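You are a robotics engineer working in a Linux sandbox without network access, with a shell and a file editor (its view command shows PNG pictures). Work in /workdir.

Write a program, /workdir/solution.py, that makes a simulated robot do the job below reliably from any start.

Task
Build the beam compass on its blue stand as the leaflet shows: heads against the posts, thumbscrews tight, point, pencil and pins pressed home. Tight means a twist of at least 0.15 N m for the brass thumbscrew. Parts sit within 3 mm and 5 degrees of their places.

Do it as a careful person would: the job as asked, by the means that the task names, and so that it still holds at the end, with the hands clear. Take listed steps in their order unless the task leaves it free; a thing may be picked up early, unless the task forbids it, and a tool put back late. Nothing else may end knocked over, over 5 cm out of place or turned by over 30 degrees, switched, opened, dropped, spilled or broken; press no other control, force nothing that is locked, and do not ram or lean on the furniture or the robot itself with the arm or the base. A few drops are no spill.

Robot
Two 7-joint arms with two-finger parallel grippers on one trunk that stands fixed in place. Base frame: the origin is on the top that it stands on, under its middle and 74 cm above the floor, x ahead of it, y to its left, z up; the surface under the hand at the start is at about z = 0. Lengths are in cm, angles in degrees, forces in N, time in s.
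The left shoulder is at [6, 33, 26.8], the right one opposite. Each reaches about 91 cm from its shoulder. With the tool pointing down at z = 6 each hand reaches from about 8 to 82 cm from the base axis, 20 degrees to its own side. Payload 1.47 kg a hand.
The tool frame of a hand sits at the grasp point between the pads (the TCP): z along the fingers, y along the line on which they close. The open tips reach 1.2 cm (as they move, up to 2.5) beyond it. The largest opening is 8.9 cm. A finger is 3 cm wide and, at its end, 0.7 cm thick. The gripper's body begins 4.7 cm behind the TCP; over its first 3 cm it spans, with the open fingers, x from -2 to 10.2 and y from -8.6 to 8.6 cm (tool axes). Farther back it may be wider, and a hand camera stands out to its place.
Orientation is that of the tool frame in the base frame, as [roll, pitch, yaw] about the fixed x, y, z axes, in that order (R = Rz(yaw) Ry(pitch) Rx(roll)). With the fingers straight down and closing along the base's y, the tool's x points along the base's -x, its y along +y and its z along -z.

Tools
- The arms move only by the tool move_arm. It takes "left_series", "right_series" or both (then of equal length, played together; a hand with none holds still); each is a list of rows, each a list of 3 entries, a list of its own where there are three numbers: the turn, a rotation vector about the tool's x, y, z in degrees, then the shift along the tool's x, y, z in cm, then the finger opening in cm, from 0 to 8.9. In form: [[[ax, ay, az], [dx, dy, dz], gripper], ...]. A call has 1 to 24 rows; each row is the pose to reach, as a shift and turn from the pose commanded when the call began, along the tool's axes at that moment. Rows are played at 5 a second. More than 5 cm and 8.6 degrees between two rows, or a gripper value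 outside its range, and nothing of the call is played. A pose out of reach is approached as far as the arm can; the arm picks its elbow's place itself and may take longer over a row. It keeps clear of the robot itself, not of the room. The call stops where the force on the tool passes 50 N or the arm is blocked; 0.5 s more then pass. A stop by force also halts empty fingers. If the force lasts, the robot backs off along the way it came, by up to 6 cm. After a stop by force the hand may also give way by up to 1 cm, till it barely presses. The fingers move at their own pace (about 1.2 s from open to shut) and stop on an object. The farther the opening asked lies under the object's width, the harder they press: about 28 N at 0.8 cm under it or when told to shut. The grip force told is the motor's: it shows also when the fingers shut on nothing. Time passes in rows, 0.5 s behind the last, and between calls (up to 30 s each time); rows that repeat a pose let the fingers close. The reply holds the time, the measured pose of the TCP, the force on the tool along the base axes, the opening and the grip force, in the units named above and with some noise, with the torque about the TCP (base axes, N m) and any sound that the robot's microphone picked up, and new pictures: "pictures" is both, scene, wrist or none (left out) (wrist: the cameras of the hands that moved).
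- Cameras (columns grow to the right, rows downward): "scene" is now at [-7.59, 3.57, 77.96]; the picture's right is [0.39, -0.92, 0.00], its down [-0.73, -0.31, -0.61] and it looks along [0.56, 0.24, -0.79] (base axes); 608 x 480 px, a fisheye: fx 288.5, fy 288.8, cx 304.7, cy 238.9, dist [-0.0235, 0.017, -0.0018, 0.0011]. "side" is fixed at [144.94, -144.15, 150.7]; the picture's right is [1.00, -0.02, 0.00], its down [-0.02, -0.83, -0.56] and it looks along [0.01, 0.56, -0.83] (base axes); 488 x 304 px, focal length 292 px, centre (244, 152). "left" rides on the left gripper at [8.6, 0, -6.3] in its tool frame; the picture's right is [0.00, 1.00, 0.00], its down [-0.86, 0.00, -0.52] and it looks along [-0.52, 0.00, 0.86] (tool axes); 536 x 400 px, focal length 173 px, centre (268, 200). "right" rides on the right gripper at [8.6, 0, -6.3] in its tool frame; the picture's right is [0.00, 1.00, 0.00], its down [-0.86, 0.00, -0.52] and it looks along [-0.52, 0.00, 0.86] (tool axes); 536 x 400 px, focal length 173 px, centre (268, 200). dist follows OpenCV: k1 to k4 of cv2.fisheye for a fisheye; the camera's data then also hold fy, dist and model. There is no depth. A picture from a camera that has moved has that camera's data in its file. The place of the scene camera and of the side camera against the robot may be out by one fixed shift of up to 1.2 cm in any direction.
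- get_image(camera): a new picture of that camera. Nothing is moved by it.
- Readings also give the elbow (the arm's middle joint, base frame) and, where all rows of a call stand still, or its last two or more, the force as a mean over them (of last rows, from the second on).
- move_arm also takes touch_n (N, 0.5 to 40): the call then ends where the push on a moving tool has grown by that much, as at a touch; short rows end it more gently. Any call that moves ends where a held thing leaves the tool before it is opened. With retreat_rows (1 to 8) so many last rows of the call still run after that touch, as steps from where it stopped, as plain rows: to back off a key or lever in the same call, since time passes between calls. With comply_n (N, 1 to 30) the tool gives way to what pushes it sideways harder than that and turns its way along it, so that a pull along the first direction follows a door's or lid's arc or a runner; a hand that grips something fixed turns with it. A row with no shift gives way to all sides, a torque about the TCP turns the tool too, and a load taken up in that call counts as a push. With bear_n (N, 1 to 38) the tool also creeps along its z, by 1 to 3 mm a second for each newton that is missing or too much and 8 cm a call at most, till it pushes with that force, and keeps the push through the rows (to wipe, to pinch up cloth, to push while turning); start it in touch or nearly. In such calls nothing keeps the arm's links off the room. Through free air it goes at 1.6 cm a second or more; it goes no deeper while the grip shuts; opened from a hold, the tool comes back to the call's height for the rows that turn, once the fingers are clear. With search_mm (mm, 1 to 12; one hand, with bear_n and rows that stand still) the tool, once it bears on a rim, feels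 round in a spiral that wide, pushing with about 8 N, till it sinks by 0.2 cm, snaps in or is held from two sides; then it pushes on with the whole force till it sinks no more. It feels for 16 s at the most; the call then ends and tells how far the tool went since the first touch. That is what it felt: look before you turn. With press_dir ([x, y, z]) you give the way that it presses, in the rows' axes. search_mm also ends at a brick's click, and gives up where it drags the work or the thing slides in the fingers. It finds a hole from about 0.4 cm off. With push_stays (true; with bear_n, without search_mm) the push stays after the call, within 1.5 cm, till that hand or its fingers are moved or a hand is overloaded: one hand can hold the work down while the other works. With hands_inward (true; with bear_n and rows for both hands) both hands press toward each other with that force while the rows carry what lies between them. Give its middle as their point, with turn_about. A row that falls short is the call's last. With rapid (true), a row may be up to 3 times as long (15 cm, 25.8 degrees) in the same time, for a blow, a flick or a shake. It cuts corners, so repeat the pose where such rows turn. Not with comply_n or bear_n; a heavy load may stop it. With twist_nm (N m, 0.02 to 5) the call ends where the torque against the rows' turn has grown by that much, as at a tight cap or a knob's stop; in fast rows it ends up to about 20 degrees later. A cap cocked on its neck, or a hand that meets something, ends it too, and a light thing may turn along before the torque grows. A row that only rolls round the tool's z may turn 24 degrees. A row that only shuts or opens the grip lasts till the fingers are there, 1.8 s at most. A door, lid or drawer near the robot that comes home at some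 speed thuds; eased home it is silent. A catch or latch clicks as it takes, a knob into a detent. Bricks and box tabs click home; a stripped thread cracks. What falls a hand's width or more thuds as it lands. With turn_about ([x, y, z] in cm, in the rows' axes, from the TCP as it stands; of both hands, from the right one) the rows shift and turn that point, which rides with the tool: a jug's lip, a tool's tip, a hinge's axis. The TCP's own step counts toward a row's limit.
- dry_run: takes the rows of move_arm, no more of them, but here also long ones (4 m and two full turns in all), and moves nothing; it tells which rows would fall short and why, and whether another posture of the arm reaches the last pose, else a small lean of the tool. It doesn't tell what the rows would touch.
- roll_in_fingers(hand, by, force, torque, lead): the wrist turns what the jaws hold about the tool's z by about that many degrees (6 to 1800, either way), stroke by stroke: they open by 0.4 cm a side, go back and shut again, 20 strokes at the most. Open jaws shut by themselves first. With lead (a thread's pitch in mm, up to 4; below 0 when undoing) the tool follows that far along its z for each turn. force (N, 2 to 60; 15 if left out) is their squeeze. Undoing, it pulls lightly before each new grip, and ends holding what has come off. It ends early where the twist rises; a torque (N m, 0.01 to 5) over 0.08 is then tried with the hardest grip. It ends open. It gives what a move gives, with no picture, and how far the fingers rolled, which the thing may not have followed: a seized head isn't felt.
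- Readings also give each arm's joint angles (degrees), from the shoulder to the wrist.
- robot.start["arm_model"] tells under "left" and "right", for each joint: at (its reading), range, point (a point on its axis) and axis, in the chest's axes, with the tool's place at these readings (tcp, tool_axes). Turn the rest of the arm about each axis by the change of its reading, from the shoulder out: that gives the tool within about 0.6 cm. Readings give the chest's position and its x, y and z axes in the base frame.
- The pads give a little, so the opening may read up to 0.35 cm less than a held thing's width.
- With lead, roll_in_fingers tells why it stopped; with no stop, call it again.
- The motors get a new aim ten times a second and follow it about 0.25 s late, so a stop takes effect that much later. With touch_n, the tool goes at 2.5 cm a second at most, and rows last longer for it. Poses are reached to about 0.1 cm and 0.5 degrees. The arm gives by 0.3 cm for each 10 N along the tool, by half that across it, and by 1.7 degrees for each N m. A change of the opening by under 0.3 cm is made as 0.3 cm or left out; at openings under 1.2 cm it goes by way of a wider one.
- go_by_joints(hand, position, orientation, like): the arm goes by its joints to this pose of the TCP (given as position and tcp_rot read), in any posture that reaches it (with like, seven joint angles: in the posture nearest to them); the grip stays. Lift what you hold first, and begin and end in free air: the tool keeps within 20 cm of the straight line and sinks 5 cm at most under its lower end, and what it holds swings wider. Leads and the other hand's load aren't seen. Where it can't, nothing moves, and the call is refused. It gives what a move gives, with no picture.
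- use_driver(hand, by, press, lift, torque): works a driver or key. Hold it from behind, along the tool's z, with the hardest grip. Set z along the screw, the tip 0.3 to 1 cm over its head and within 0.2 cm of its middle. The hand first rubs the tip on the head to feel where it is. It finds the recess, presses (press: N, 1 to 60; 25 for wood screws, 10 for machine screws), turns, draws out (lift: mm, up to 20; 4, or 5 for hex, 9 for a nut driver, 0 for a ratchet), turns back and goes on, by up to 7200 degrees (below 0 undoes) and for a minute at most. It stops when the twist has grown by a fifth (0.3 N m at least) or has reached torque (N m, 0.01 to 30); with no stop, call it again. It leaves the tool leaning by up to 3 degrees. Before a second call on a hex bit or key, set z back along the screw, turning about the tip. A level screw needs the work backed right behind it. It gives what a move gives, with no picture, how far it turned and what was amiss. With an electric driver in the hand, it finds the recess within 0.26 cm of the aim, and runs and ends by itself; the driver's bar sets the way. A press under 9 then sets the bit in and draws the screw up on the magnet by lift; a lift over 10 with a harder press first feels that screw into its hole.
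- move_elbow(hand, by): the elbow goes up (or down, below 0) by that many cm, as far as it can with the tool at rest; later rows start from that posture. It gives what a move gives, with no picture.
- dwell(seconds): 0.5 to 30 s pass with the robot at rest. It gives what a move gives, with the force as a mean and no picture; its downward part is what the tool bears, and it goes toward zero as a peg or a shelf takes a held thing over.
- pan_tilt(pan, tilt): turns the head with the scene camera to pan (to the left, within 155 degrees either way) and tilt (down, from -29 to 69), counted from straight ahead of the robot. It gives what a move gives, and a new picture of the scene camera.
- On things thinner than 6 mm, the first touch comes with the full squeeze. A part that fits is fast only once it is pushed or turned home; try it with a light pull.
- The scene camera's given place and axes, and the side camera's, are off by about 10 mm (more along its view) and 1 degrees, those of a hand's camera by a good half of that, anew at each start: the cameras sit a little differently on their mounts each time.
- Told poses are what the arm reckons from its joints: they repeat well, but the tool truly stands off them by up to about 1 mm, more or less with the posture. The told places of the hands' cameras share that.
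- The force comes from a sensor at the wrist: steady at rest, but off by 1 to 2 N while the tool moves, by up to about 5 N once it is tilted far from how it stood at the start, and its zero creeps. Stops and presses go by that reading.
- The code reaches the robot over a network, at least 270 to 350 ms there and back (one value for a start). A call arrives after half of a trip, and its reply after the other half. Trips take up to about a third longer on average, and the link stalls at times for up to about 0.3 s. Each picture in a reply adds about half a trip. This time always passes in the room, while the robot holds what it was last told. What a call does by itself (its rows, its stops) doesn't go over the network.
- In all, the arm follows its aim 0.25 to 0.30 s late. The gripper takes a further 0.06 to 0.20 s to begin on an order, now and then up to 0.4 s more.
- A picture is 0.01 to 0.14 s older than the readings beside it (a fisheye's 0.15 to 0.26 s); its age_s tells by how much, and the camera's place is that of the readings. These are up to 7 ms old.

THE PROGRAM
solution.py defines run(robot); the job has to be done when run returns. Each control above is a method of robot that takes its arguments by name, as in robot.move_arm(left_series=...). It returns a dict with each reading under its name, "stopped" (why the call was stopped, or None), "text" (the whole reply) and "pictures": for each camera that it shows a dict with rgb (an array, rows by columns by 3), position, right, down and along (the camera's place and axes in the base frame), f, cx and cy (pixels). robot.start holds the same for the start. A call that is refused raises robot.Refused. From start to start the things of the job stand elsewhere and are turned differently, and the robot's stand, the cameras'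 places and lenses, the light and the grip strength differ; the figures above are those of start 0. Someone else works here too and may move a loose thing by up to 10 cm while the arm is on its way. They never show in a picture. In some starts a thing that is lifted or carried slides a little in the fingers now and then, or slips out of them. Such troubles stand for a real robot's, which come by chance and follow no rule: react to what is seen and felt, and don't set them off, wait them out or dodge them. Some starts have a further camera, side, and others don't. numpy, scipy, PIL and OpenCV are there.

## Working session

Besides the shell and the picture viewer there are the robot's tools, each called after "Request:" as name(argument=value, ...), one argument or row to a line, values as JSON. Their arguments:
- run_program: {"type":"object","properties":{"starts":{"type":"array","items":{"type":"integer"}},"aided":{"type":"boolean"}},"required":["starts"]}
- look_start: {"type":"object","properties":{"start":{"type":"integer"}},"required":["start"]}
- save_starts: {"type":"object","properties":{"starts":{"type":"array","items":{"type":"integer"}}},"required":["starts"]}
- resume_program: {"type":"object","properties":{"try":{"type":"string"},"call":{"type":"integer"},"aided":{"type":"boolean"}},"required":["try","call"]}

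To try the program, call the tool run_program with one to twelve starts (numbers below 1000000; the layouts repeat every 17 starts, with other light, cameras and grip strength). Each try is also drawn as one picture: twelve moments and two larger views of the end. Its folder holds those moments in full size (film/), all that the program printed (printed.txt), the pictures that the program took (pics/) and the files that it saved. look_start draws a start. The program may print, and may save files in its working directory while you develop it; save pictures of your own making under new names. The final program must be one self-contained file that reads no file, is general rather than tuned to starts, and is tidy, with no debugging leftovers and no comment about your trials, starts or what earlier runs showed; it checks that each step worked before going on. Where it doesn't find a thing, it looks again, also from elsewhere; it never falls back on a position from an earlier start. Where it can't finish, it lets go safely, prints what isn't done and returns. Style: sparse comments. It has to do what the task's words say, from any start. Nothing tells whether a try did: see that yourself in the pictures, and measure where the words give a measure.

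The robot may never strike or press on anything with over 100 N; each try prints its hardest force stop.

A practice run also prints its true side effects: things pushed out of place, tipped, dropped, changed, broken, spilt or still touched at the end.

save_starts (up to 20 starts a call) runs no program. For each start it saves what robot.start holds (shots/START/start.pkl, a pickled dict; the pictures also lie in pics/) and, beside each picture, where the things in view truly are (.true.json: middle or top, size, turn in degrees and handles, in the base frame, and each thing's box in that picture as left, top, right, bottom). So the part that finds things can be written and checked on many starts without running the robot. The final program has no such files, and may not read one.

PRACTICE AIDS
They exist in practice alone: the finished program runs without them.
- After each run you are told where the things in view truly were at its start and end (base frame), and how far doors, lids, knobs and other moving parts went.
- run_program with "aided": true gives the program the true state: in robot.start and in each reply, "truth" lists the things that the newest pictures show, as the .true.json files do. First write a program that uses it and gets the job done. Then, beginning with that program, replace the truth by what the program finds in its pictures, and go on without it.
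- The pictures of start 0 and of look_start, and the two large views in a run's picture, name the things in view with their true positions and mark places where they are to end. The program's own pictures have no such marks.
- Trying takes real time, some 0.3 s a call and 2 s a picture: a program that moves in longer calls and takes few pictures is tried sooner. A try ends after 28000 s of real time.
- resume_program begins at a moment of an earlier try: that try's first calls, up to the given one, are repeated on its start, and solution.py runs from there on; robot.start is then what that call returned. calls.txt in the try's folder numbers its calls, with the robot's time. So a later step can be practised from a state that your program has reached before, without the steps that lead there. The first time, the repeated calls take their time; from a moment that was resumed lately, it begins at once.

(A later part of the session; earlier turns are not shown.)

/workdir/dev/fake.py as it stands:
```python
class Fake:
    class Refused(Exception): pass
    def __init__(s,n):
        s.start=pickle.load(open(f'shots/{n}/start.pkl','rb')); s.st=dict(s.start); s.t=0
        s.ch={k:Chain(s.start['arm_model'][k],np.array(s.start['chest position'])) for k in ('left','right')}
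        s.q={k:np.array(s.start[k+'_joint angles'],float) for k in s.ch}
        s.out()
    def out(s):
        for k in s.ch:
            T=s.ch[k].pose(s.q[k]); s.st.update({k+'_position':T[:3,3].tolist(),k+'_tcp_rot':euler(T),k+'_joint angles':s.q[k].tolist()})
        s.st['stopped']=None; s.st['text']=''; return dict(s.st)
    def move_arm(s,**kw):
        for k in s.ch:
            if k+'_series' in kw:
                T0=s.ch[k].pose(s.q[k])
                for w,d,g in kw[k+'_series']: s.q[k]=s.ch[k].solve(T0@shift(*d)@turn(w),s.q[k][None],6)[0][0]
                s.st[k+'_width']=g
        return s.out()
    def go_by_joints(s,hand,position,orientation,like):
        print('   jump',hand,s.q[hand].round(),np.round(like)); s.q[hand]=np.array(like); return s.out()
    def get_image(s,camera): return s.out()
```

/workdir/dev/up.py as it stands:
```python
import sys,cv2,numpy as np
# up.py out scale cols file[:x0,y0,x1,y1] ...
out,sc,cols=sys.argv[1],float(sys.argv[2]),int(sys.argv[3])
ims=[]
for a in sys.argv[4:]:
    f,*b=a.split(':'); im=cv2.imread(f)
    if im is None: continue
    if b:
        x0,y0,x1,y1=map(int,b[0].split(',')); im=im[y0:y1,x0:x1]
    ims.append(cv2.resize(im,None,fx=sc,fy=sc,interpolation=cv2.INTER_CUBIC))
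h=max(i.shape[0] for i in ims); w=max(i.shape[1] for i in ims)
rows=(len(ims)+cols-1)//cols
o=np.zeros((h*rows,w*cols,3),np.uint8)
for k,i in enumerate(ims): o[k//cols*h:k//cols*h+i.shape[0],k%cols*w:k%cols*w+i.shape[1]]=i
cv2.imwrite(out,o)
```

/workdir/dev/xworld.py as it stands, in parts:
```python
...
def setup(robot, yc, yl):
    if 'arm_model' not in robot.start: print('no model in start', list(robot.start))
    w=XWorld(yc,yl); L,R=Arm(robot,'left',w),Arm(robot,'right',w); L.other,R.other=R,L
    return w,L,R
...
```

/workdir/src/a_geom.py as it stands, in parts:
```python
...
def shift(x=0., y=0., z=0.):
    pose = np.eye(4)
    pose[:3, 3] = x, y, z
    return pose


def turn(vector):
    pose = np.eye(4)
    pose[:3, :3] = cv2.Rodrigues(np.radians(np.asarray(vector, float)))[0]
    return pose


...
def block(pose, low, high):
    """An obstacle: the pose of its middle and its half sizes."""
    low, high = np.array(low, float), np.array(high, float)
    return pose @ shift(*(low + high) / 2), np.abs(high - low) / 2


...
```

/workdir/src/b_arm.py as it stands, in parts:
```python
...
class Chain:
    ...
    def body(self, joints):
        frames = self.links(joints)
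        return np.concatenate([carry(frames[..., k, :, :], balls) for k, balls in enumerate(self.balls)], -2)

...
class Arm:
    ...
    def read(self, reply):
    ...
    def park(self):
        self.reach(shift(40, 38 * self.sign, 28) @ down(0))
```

View /workdir/d/o.png

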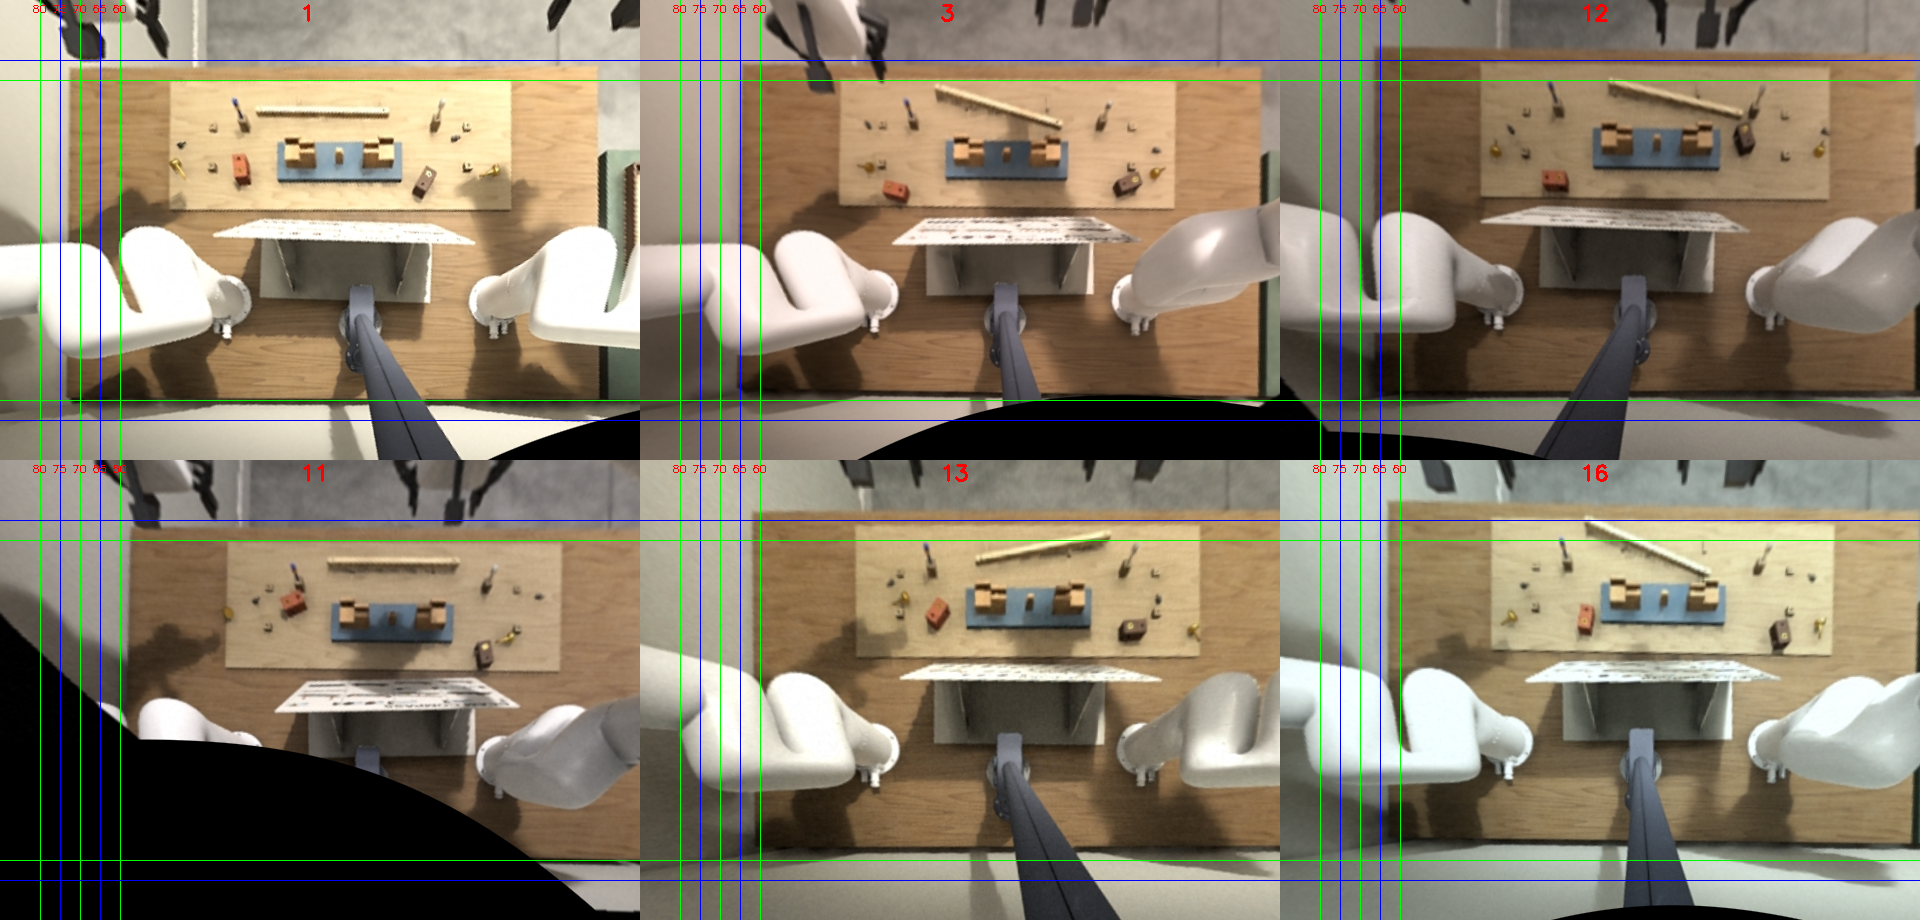

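```bash
cd /workdir && cat > dev/t_wall.py <<'E'
exec(open('src/a_geom.py').read()); exec(open('src/b_arm.py').read()); exec(open('dev/xworld.py').read()); exec(open('dev/fake.py').read())
for n in range(17):
    f=Fake(n); w,L,R=setup(f,0,0); I=np.eye(4)
    w.b[1]=block(shift(26.8,-1,.9)@turn(Y*-30),(-.4,-26.5,0),(0,26.5,29.8))
    w.b=w.b[:4]+[block(I,(25,-50,0),(60,50,9))]
    b=L.chain.body(L.joints); q0=L.joints.copy(); print(n,'start max y',(b[:,1]+b[:,3]).max().round(1), 'min x',(b[:,0]-b[:,3]).min().round(1), L.joints.round())
    L.park(); tr=q0+np.linspace(0,1,11)[:,None]*(L.joints-q0); b=L.chain.body(tr); print('      ',(b[...,1]+b[...,3]).max(1))
E
python3 dev/t_wall.py; cat runs/029_start11/calls.txt; python3 -c "
import pickle
s=pickle.load(open('/workdir/shots/11/start.pkl','rb')); print(s['arm_model']['left'])"
```

```text
0 start max y 50.0 min x -7.7 [  63.   56. -112.  108.   50.   97.  126.]
   jump left [  63.   56. -112.  108.   50.   97.  126.] [ 77. -64. -53. 129. -47.  99.  38.]
       [49.98 52.73 53.81 53.39 51.8  50.   49.5  53.86 57.98 61.7  64.88]
1 start max y 60.8 min x -8.6 [  67.  -53.  -49.  129.  -37.   91. -148.]
   jump left [  67.  -53.  -49.  129.  -37.   91. -148.] [ 79. -67. -53. 129. -48. 101.  39.]
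       [60.8  61.35 61.89 62.42 62.93 63.42 63.89 64.34 64.77 65.17 65.55]
2 start max y 54.2 min x -5.4 [-12. -12.  -9. 117.  -2.  75. 160.]
   jump left [-12. -12.  -9. 117.  -2.  75. 160.] [ 82. -71. -53. 128. -51. 104.  42.]
       [54.24 50.87 48.82 48.02 49.01 52.28 55.8  59.27 62.37 64.82 66.36]
3 start max y 55.8 min x -8.2 [  64.  -41.  -39.  134.  -24.   81. -144.]
   jump left [  64.  -41.  -39.  134.  -24.   81. -144.] [ 79. -67. -53. 129. -48. 101.  39.]
       [55.79 56.85 57.89 58.9  59.87 60.86 61.92 62.92 63.86 64.73 65.54]
4 start max y 51.3 min x -10.3 [  45.  -34.  -35.  135.  -19.   75. -160.]
   jump left [  45.  -34.  -35.  135.  -19.   75. -160.] [ 79. -67. -53. 129. -48. 101.  39.]
       [51.28 52.84 54.45 56.06 57.66 59.21 60.71 62.11 63.4  64.55 65.54]
5 start max y 56.9 min x -8.2 [  66.  -43.  -42.  125.  -27.   90. -147.]
   jump left [  66.  -43.  -42.  125.  -27.   90. -147.] [ 79. -67. -53. 129. -48. 101.  39.]
       [56.91 57.84 58.75 59.67 60.65 61.59 62.48 63.33 64.13 64.87 65.55]
6 start max y 56.0 min x -11.2 [  55.  -46.  -30.  125.  -21.   96. -150.]
   jump left [  55.  -46.  -30.  125.  -21.   96. -150.] [ 79. -67. -53. 129. -48. 101.  39.]
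       [55.98 57.03 58.17 59.31 60.41 61.45 62.43 63.34 64.17 64.91 65.56]
7 start max y 58.8 min x -7.2 [  83.  -46.  -45.  122.  -30.   94. -134.]
   jump left [  83.  -46.  -45.  122.  -30.   94. -134.] [ 79. -67. -53. 128. -48. 101.  39.]
       [58.81 59.54 60.23 60.9  61.54 62.14 62.75 63.5  64.22 64.89 65.52]
8 start max y 56.1 min x -10.5 [  57.  -45.  -32.  129.  -22.   91. -148.]
   jump left [  57.  -45.  -32.  129.  -22.   91. -148.] [ 79. -67. -53. 129. -48. 101.  39.]
       [56.06 57.1  58.11 59.21 60.3  61.34 62.32 63.24 64.09 64.85 65.54]
9 start max y 52.2 min x -7.6 [  74.  -26.  -65.  120.  -25.   73. -161.]
   jump left [  74.  -26.  -65.  120.  -25.   73. -161.] [ 79. -67. -53. 129. -48. 101.  39.]
       [52.21 53.8  55.35 56.85 58.3  59.69 61.02 62.27 63.45 64.54 65.54]
10 start max y 63.1 min x -8.3 [  72.  -62.  -39.  126.  -35.  106. -140.]
   jump left [  72.  -62.  -39.  126.  -35.  106. -140.] [ 79. -67. -53. 129. -48. 101.  39.]
       [63.12 63.4  63.67 63.94 64.19 64.44 64.68 64.91 65.13 65.34 65.54]
11 start max y 60.3 min x -7.1 [  84.  -49.  -57.  124.  -39.   89. -140.]
   jump left [  84.  -49.  -57.  124.  -39.   89. -140.] [ 79. -67. -53. 129. -48. 101.  39.]
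       [60.35 60.88 61.4  61.89 62.47 63.03 63.58 64.11 64.61 65.09 65.54]
12 start max y 60.5 min x -6.9 [  86.  -50.  -45.  122.  -33.   98. -132.]
   jump left [  86.  -50.  -45.  122.  -33.   98. -132.] [ 79. -67. -53. 129. -48. 101.  39.]
       [60.5  61.02 61.52 62.   62.45 62.89 63.37 63.96 64.52 65.05 65.56]
13 start max y 51.2 min x -7.6 [  72.  -27.  -43.  125.  -18.   76. -143.]
   jump left [  72.  -27.  -43.  125.  -18.   76. -143.] [ 79. -67. -53. 129. -48. 101.  39.]
       [51.19 52.88 54.51 56.09 57.59 59.02 60.36 61.64 63.07 64.37 65.55]
14 start max y 49.5 min x -11.7 [  34.  -33.  -30.  130.  -16.   79. -169.]
   jump left [  34.  -33.  -30.  130.  -16.   79. -169.] [ 79. -67. -53. 129. -48. 101.  39.]
       [49.5  51.19 52.96 54.8  56.64 58.45 60.18 61.8  63.26 64.52 65.55]
15 start max y 57.6 min x -11.2 [  58.  -50.  -31.  127.  -24.   98. -147.]
   jump left [  58.  -50.  -31.  127.  -24.   98. -147.] [ 79. -67. -53. 129. -48. 101.  39.]
       [57.61 58.56 59.53 60.46 61.35 62.2  62.99 63.73 64.4  65.   65.54]
16 start max y 59.2 min x -7.2 [  81.  -47.  -46.  126.  -32.   90. -134.]
   jump left [  81.  -47.  -46.  126.  -32.   90. -134.] [ 79. -67. -53. 129. -48. 101.  39.]
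       [59.21 59.88 60.52 61.14 61.73 62.3  62.89 63.6  64.27 64.92 65.53]
1 4.1 s go_by_joints
{'at': [83.63, -49.36, -56.69, 123.56, -39.39, 89.19, -140.49], 'range': [[-175.0, 175.0], [-116.0, 118.0], [-175.0, 175.0], [-3.0, 181.0], [-175.0, 175.0], [-95.0, 178.0], [-175.0, 175.0]], 'point': [[6.0, 33.0, 0.0], [6.0, 33.0, 0.0], [3.53, 55.1, 19.09], [8.1, 53.72, 21.27], [37.72, 35.69, 26.83], [37.72, 35.69, 26.83], [43.6, 30.85, 17.14]], 'axis': [[0.0, 0.0, -1.0], [0.9938, 0.111, 0.0], [0.0842, -0.7541, -0.6513], [0.4853, 0.6019, -0.6342], [-0.7718, 0.6358, 0.0128], [0.6359, 0.7718, 0.0004], [-0.0012, 0.0005, 1.0]], 'slides': [False, False, False, False, False, False, False], 'tcp': [43.61, 30.84, 2.16], 'tool_axes': [[-1.0, -0.0005, -0.0012], [-0.0005, 1.0, -0.0005], [0.0012, -0.0005, -1.0]]}
```

```bash
cd /workdir && cat > dev/dump.py <<'E'
import sys,pickle,cv2,os,glob
d=glob.glob(f'runs/{int(sys.argv[1]):03d}_'+(f'start{sys.argv[2]}' if len(sys.argv)>2 else '*'))[0]; log=pickle.load(open(d+'/log.pkl','rb')); os.makedirs('d',exist_ok=True)
for f in glob.glob('d/*'): os.remove(f)
for i,e in enumerate(log):
    if 'pic' in e: cv2.imwrite(f'd/{i}.png',e['pic']['rgb'][...,::-1]); print(i,e['side'][0],e['tag'],end='; ')
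E
python3 dev/dump.py 29 3; python3 dev/up.py d/o.png 1 3 d/{0,1,2,3,4,5,6,7,8}.png;  python3 dev/up.py d/o2.png 1 3 d/{9,10,11,12,13,14,15,16,17}.png
```

```text
0 l survey0; 1 l survey1; 2 r survey0; 3 r survey1; 4 l cal0; 5 l cal1; 6 l cal2; 7 l cal3; 8 l cal4; 9 l red sliding head; 10 l red sliding head; 11 l brass thumbscrewL; 12 l brass thumbscrewL; 13 l blue pencil stub; 14 l blue pencil stub; 15 l black stop pinL; 16 l black stop pinL; 17 l beam; 18 r cal0; 19 r cal1; 20 r cal2; 21 r cal3; 22 r cal4; 23 r dark sliding head; 24 r dark sliding head; 25 r brass thumbscrewR; 26 r brass thumbscrewR; 27 r steel centre point; 28 r steel centre point; 29 r black stop pinR; 30 r black stop pinR; 31 r beam; 
```

View /workdir/d/o.png

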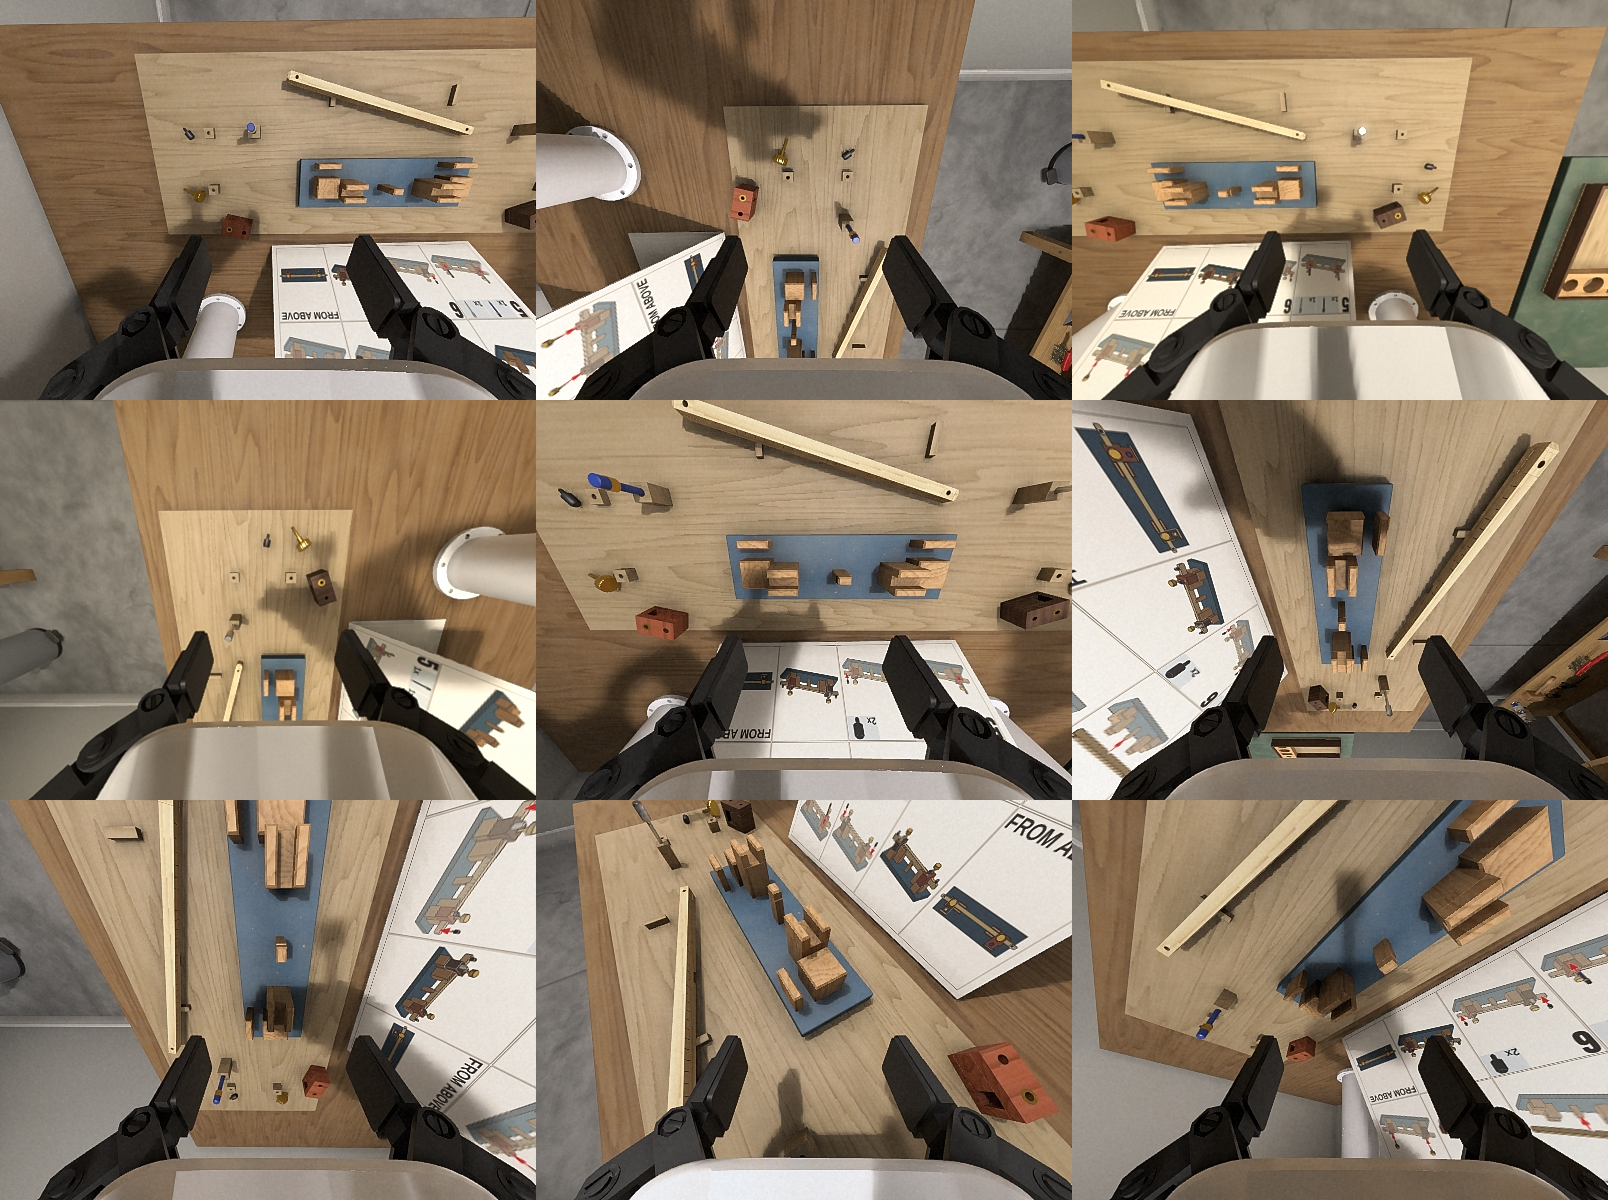

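View /workdir/d/o2.png

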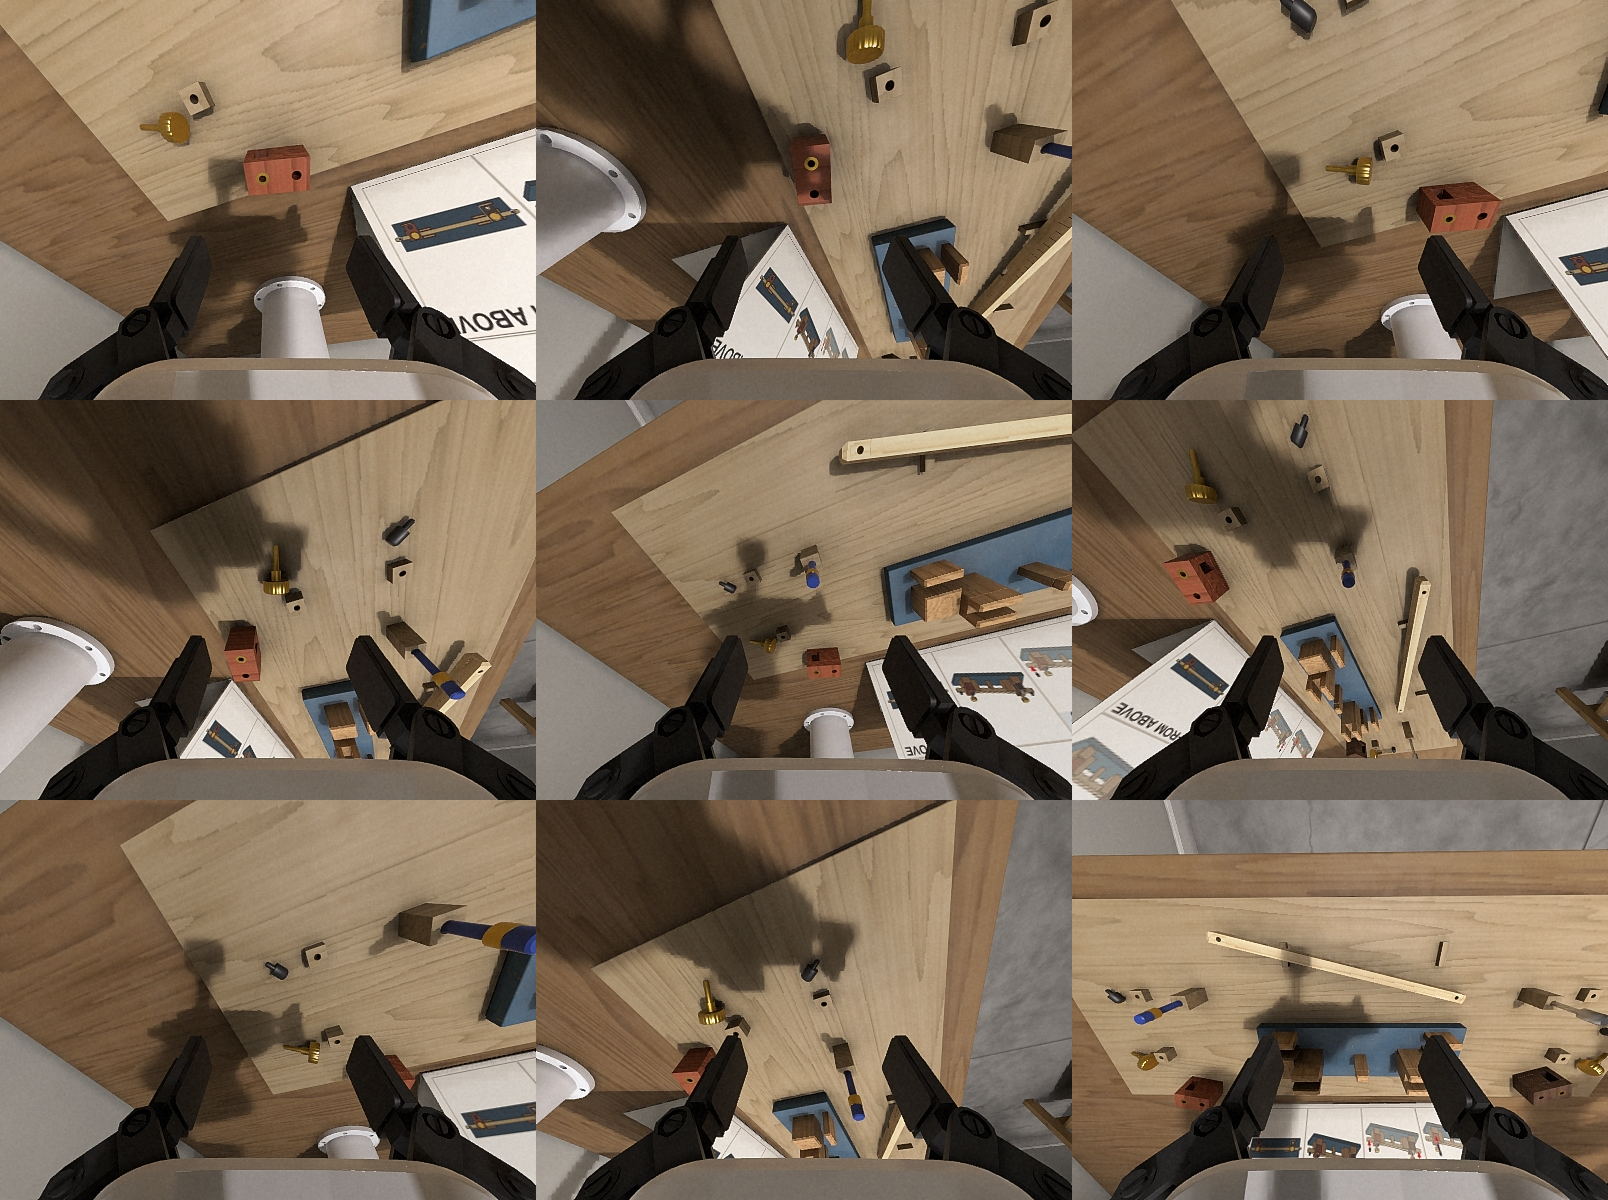

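```bash
cd /workdir && cat > dev/chroma.py <<'E'
exec(open('src/a_geom.py').read())
import pickle,sys,glob
def chroma(p):
    rgb=cv2.GaussianBlur(p['rgb'].astype('f4'),(0,0),.8); L=np.log(rgb+6)
    c=np.dstack([L[...,0]-L[...,1],L[...,2]-L[...,1],L[...,1]])
    g=np.stack(np.meshgrid(np.arange(30,59.),np.arange(-36,37.),[.9]),-1).reshape(-1,3)
    q=(g-p['position'])@np.array([p['right'],p['down'],p['along']]).T; q=q[q[:,2]>1]; uv=(q[:,:2]/q[:,2:]*p['f']+[p['cx'],p['cy']]).astype(int)
    uv=uv[(uv[:,0]>=0)&(uv[:,0]<536)&(uv[:,1]>=0)&(uv[:,1]<230)]
    ref=np.median(c[uv[:,1],uv[:,0]],0) if len(uv)>20 else np.zeros(3)
    return c-ref,ref
def false(c):
    lab=np.dstack([np.clip(150+50*c[...,2],0,255),np.clip(128+150*c[...,0],0,255),np.clip(128-130*c[...,1],0,255)]).astype('u1'); return cv2.cvtColor(lab,cv2.COLOR_LAB2BGR)
if __name__=='__main__':
    ims=[]
    for s in (0,3,7,9):
        log=pickle.load(open(f'runs/029_start{s}/log.pkl','rb'))
        print(s,[ (e['side'][0],*chroma(e['pic'])[1].round(2).tolist()) for e in log[:-1:3]])
        for i in (0,2):
            ims+= [log[i]['pic']['rgb'][:250,:,::-1],false(chroma(log[i]['pic'])[0])[:250]]
    cv2.imwrite('d/o.png',np.vstack([np.hstack(ims[k:k+4]) for k in range(0,16,4)]))
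E
python3 dev/chroma.py
```

```text
0 [('l', 0.12999999523162842, -0.25999999046325684, 4.960000038146973), ('r', 0.1599999964237213, -0.27000001072883606, 5.039999961853027), ('l', 0.12999999523162842, -0.25999999046325684, 4.869999885559082), ('l', 0.12999999523162842, -0.27000001072883606, 5.0), ('l', 0.12999999523162842, -0.25, 4.980000019073486), ('l', 0.12999999523162842, -0.25999999046325684, 4.909999847412109), ('r', 0.1599999964237213, -0.2800000011920929, 5.0), ('r', 0.1599999964237213, -0.28999999165534973, 4.980000019073486), ('r', 0.1599999964237213, -0.2800000011920929, 4.920000076293945), ('r', 0.1599999964237213, -0.27000001072883606, 5.019999980926514), ('r', 0.1599999964237213, -0.2800000011920929, 5.0)]
3 [('l', 0.15000000596046448, -0.23000000417232513, 5.039999961853027), ('r', 0.1599999964237213, -0.28999999165534973, 5.159999847412109), ('l', 0.14000000059604645, -0.2199999988079071, 4.949999809265137), ('l', 0.15000000596046448, -0.23000000417232513, 5.079999923706055), ('l', 0.14000000059604645, -0.2199999988079071, 5.019999980926514), ('l', 0.14000000059604645, -0.23000000417232513, 4.949999809265137), ('r', 0.1599999964237213, -0.3100000023841858, 5.090000152587891), ('r', 0.1599999964237213, -0.3100000023841858, 5.090000152587891), ('r', 0.17000000178813934, -0.30000001192092896, 5.159999847412109), ('r', 0.1599999964237213, -0.30000001192092896, 5.019999980926514), ('r', 0.17000000178813934, -0.3100000023841858, 5.179999828338623)]
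7 [('l', 0.1599999964237213, -0.25999999046325684, 5.159999847412109), ('r', 0.17000000178813934, -0.27000001072883606, 5.199999809265137), ('l', 0.1599999964237213, -0.25999999046325684, 4.800000190734863), ('l', 0.17000000178813934, -0.28999999165534973, 4.909999847412109), ('l', 0.1599999964237213, -0.25999999046325684, 5.039999961853027), ('l', 0.1599999964237213, -0.27000001072883606, 4.980000019073486), ('r', 0.17000000178813934, -0.2800000011920929, 5.130000114440918), ('r', 0.17000000178813934, -0.30000001192092896, 5.079999923706055), ('r', 0.17000000178813934, -0.2800000011920929, 5.150000095367432), ('r', 0.17000000178813934, -0.28999999165534973, 5.0), ('r', 0.17000000178813934, -0.2800000011920929, 5.190000057220459)]
9 [('l', 0.17000000178813934, -0.30000001192092896, 5.0), ('r', 0.28999999165534973, -0.36000001430511475, 5.239999771118164), ('l', 0.17000000178813934, -0.30000001192092896, 4.869999885559082), ('l', 0.17000000178813934, -0.30000001192092896, 4.96999979019165), ('l', 0.17000000178813934, -0.28999999165534973, 5.059999942779541), ('l', 0.17000000178813934, -0.30000001192092896, 5.130000114440918), ('r', 0.30000001192092896, -0.3700000047683716, 5.150000095367432), ('r', 0.3100000023841858, -0.38999998569488525, 5.119999885559082), ('r', 0.3100000023841858, -0.3799999952316284, 5.150000095367432), ('r', 0.3100000023841858, -0.3700000047683716, 5.059999942779541), ('r', 0.3100000023841858, -0.3799999952316284, 4.920000076293945)]
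```

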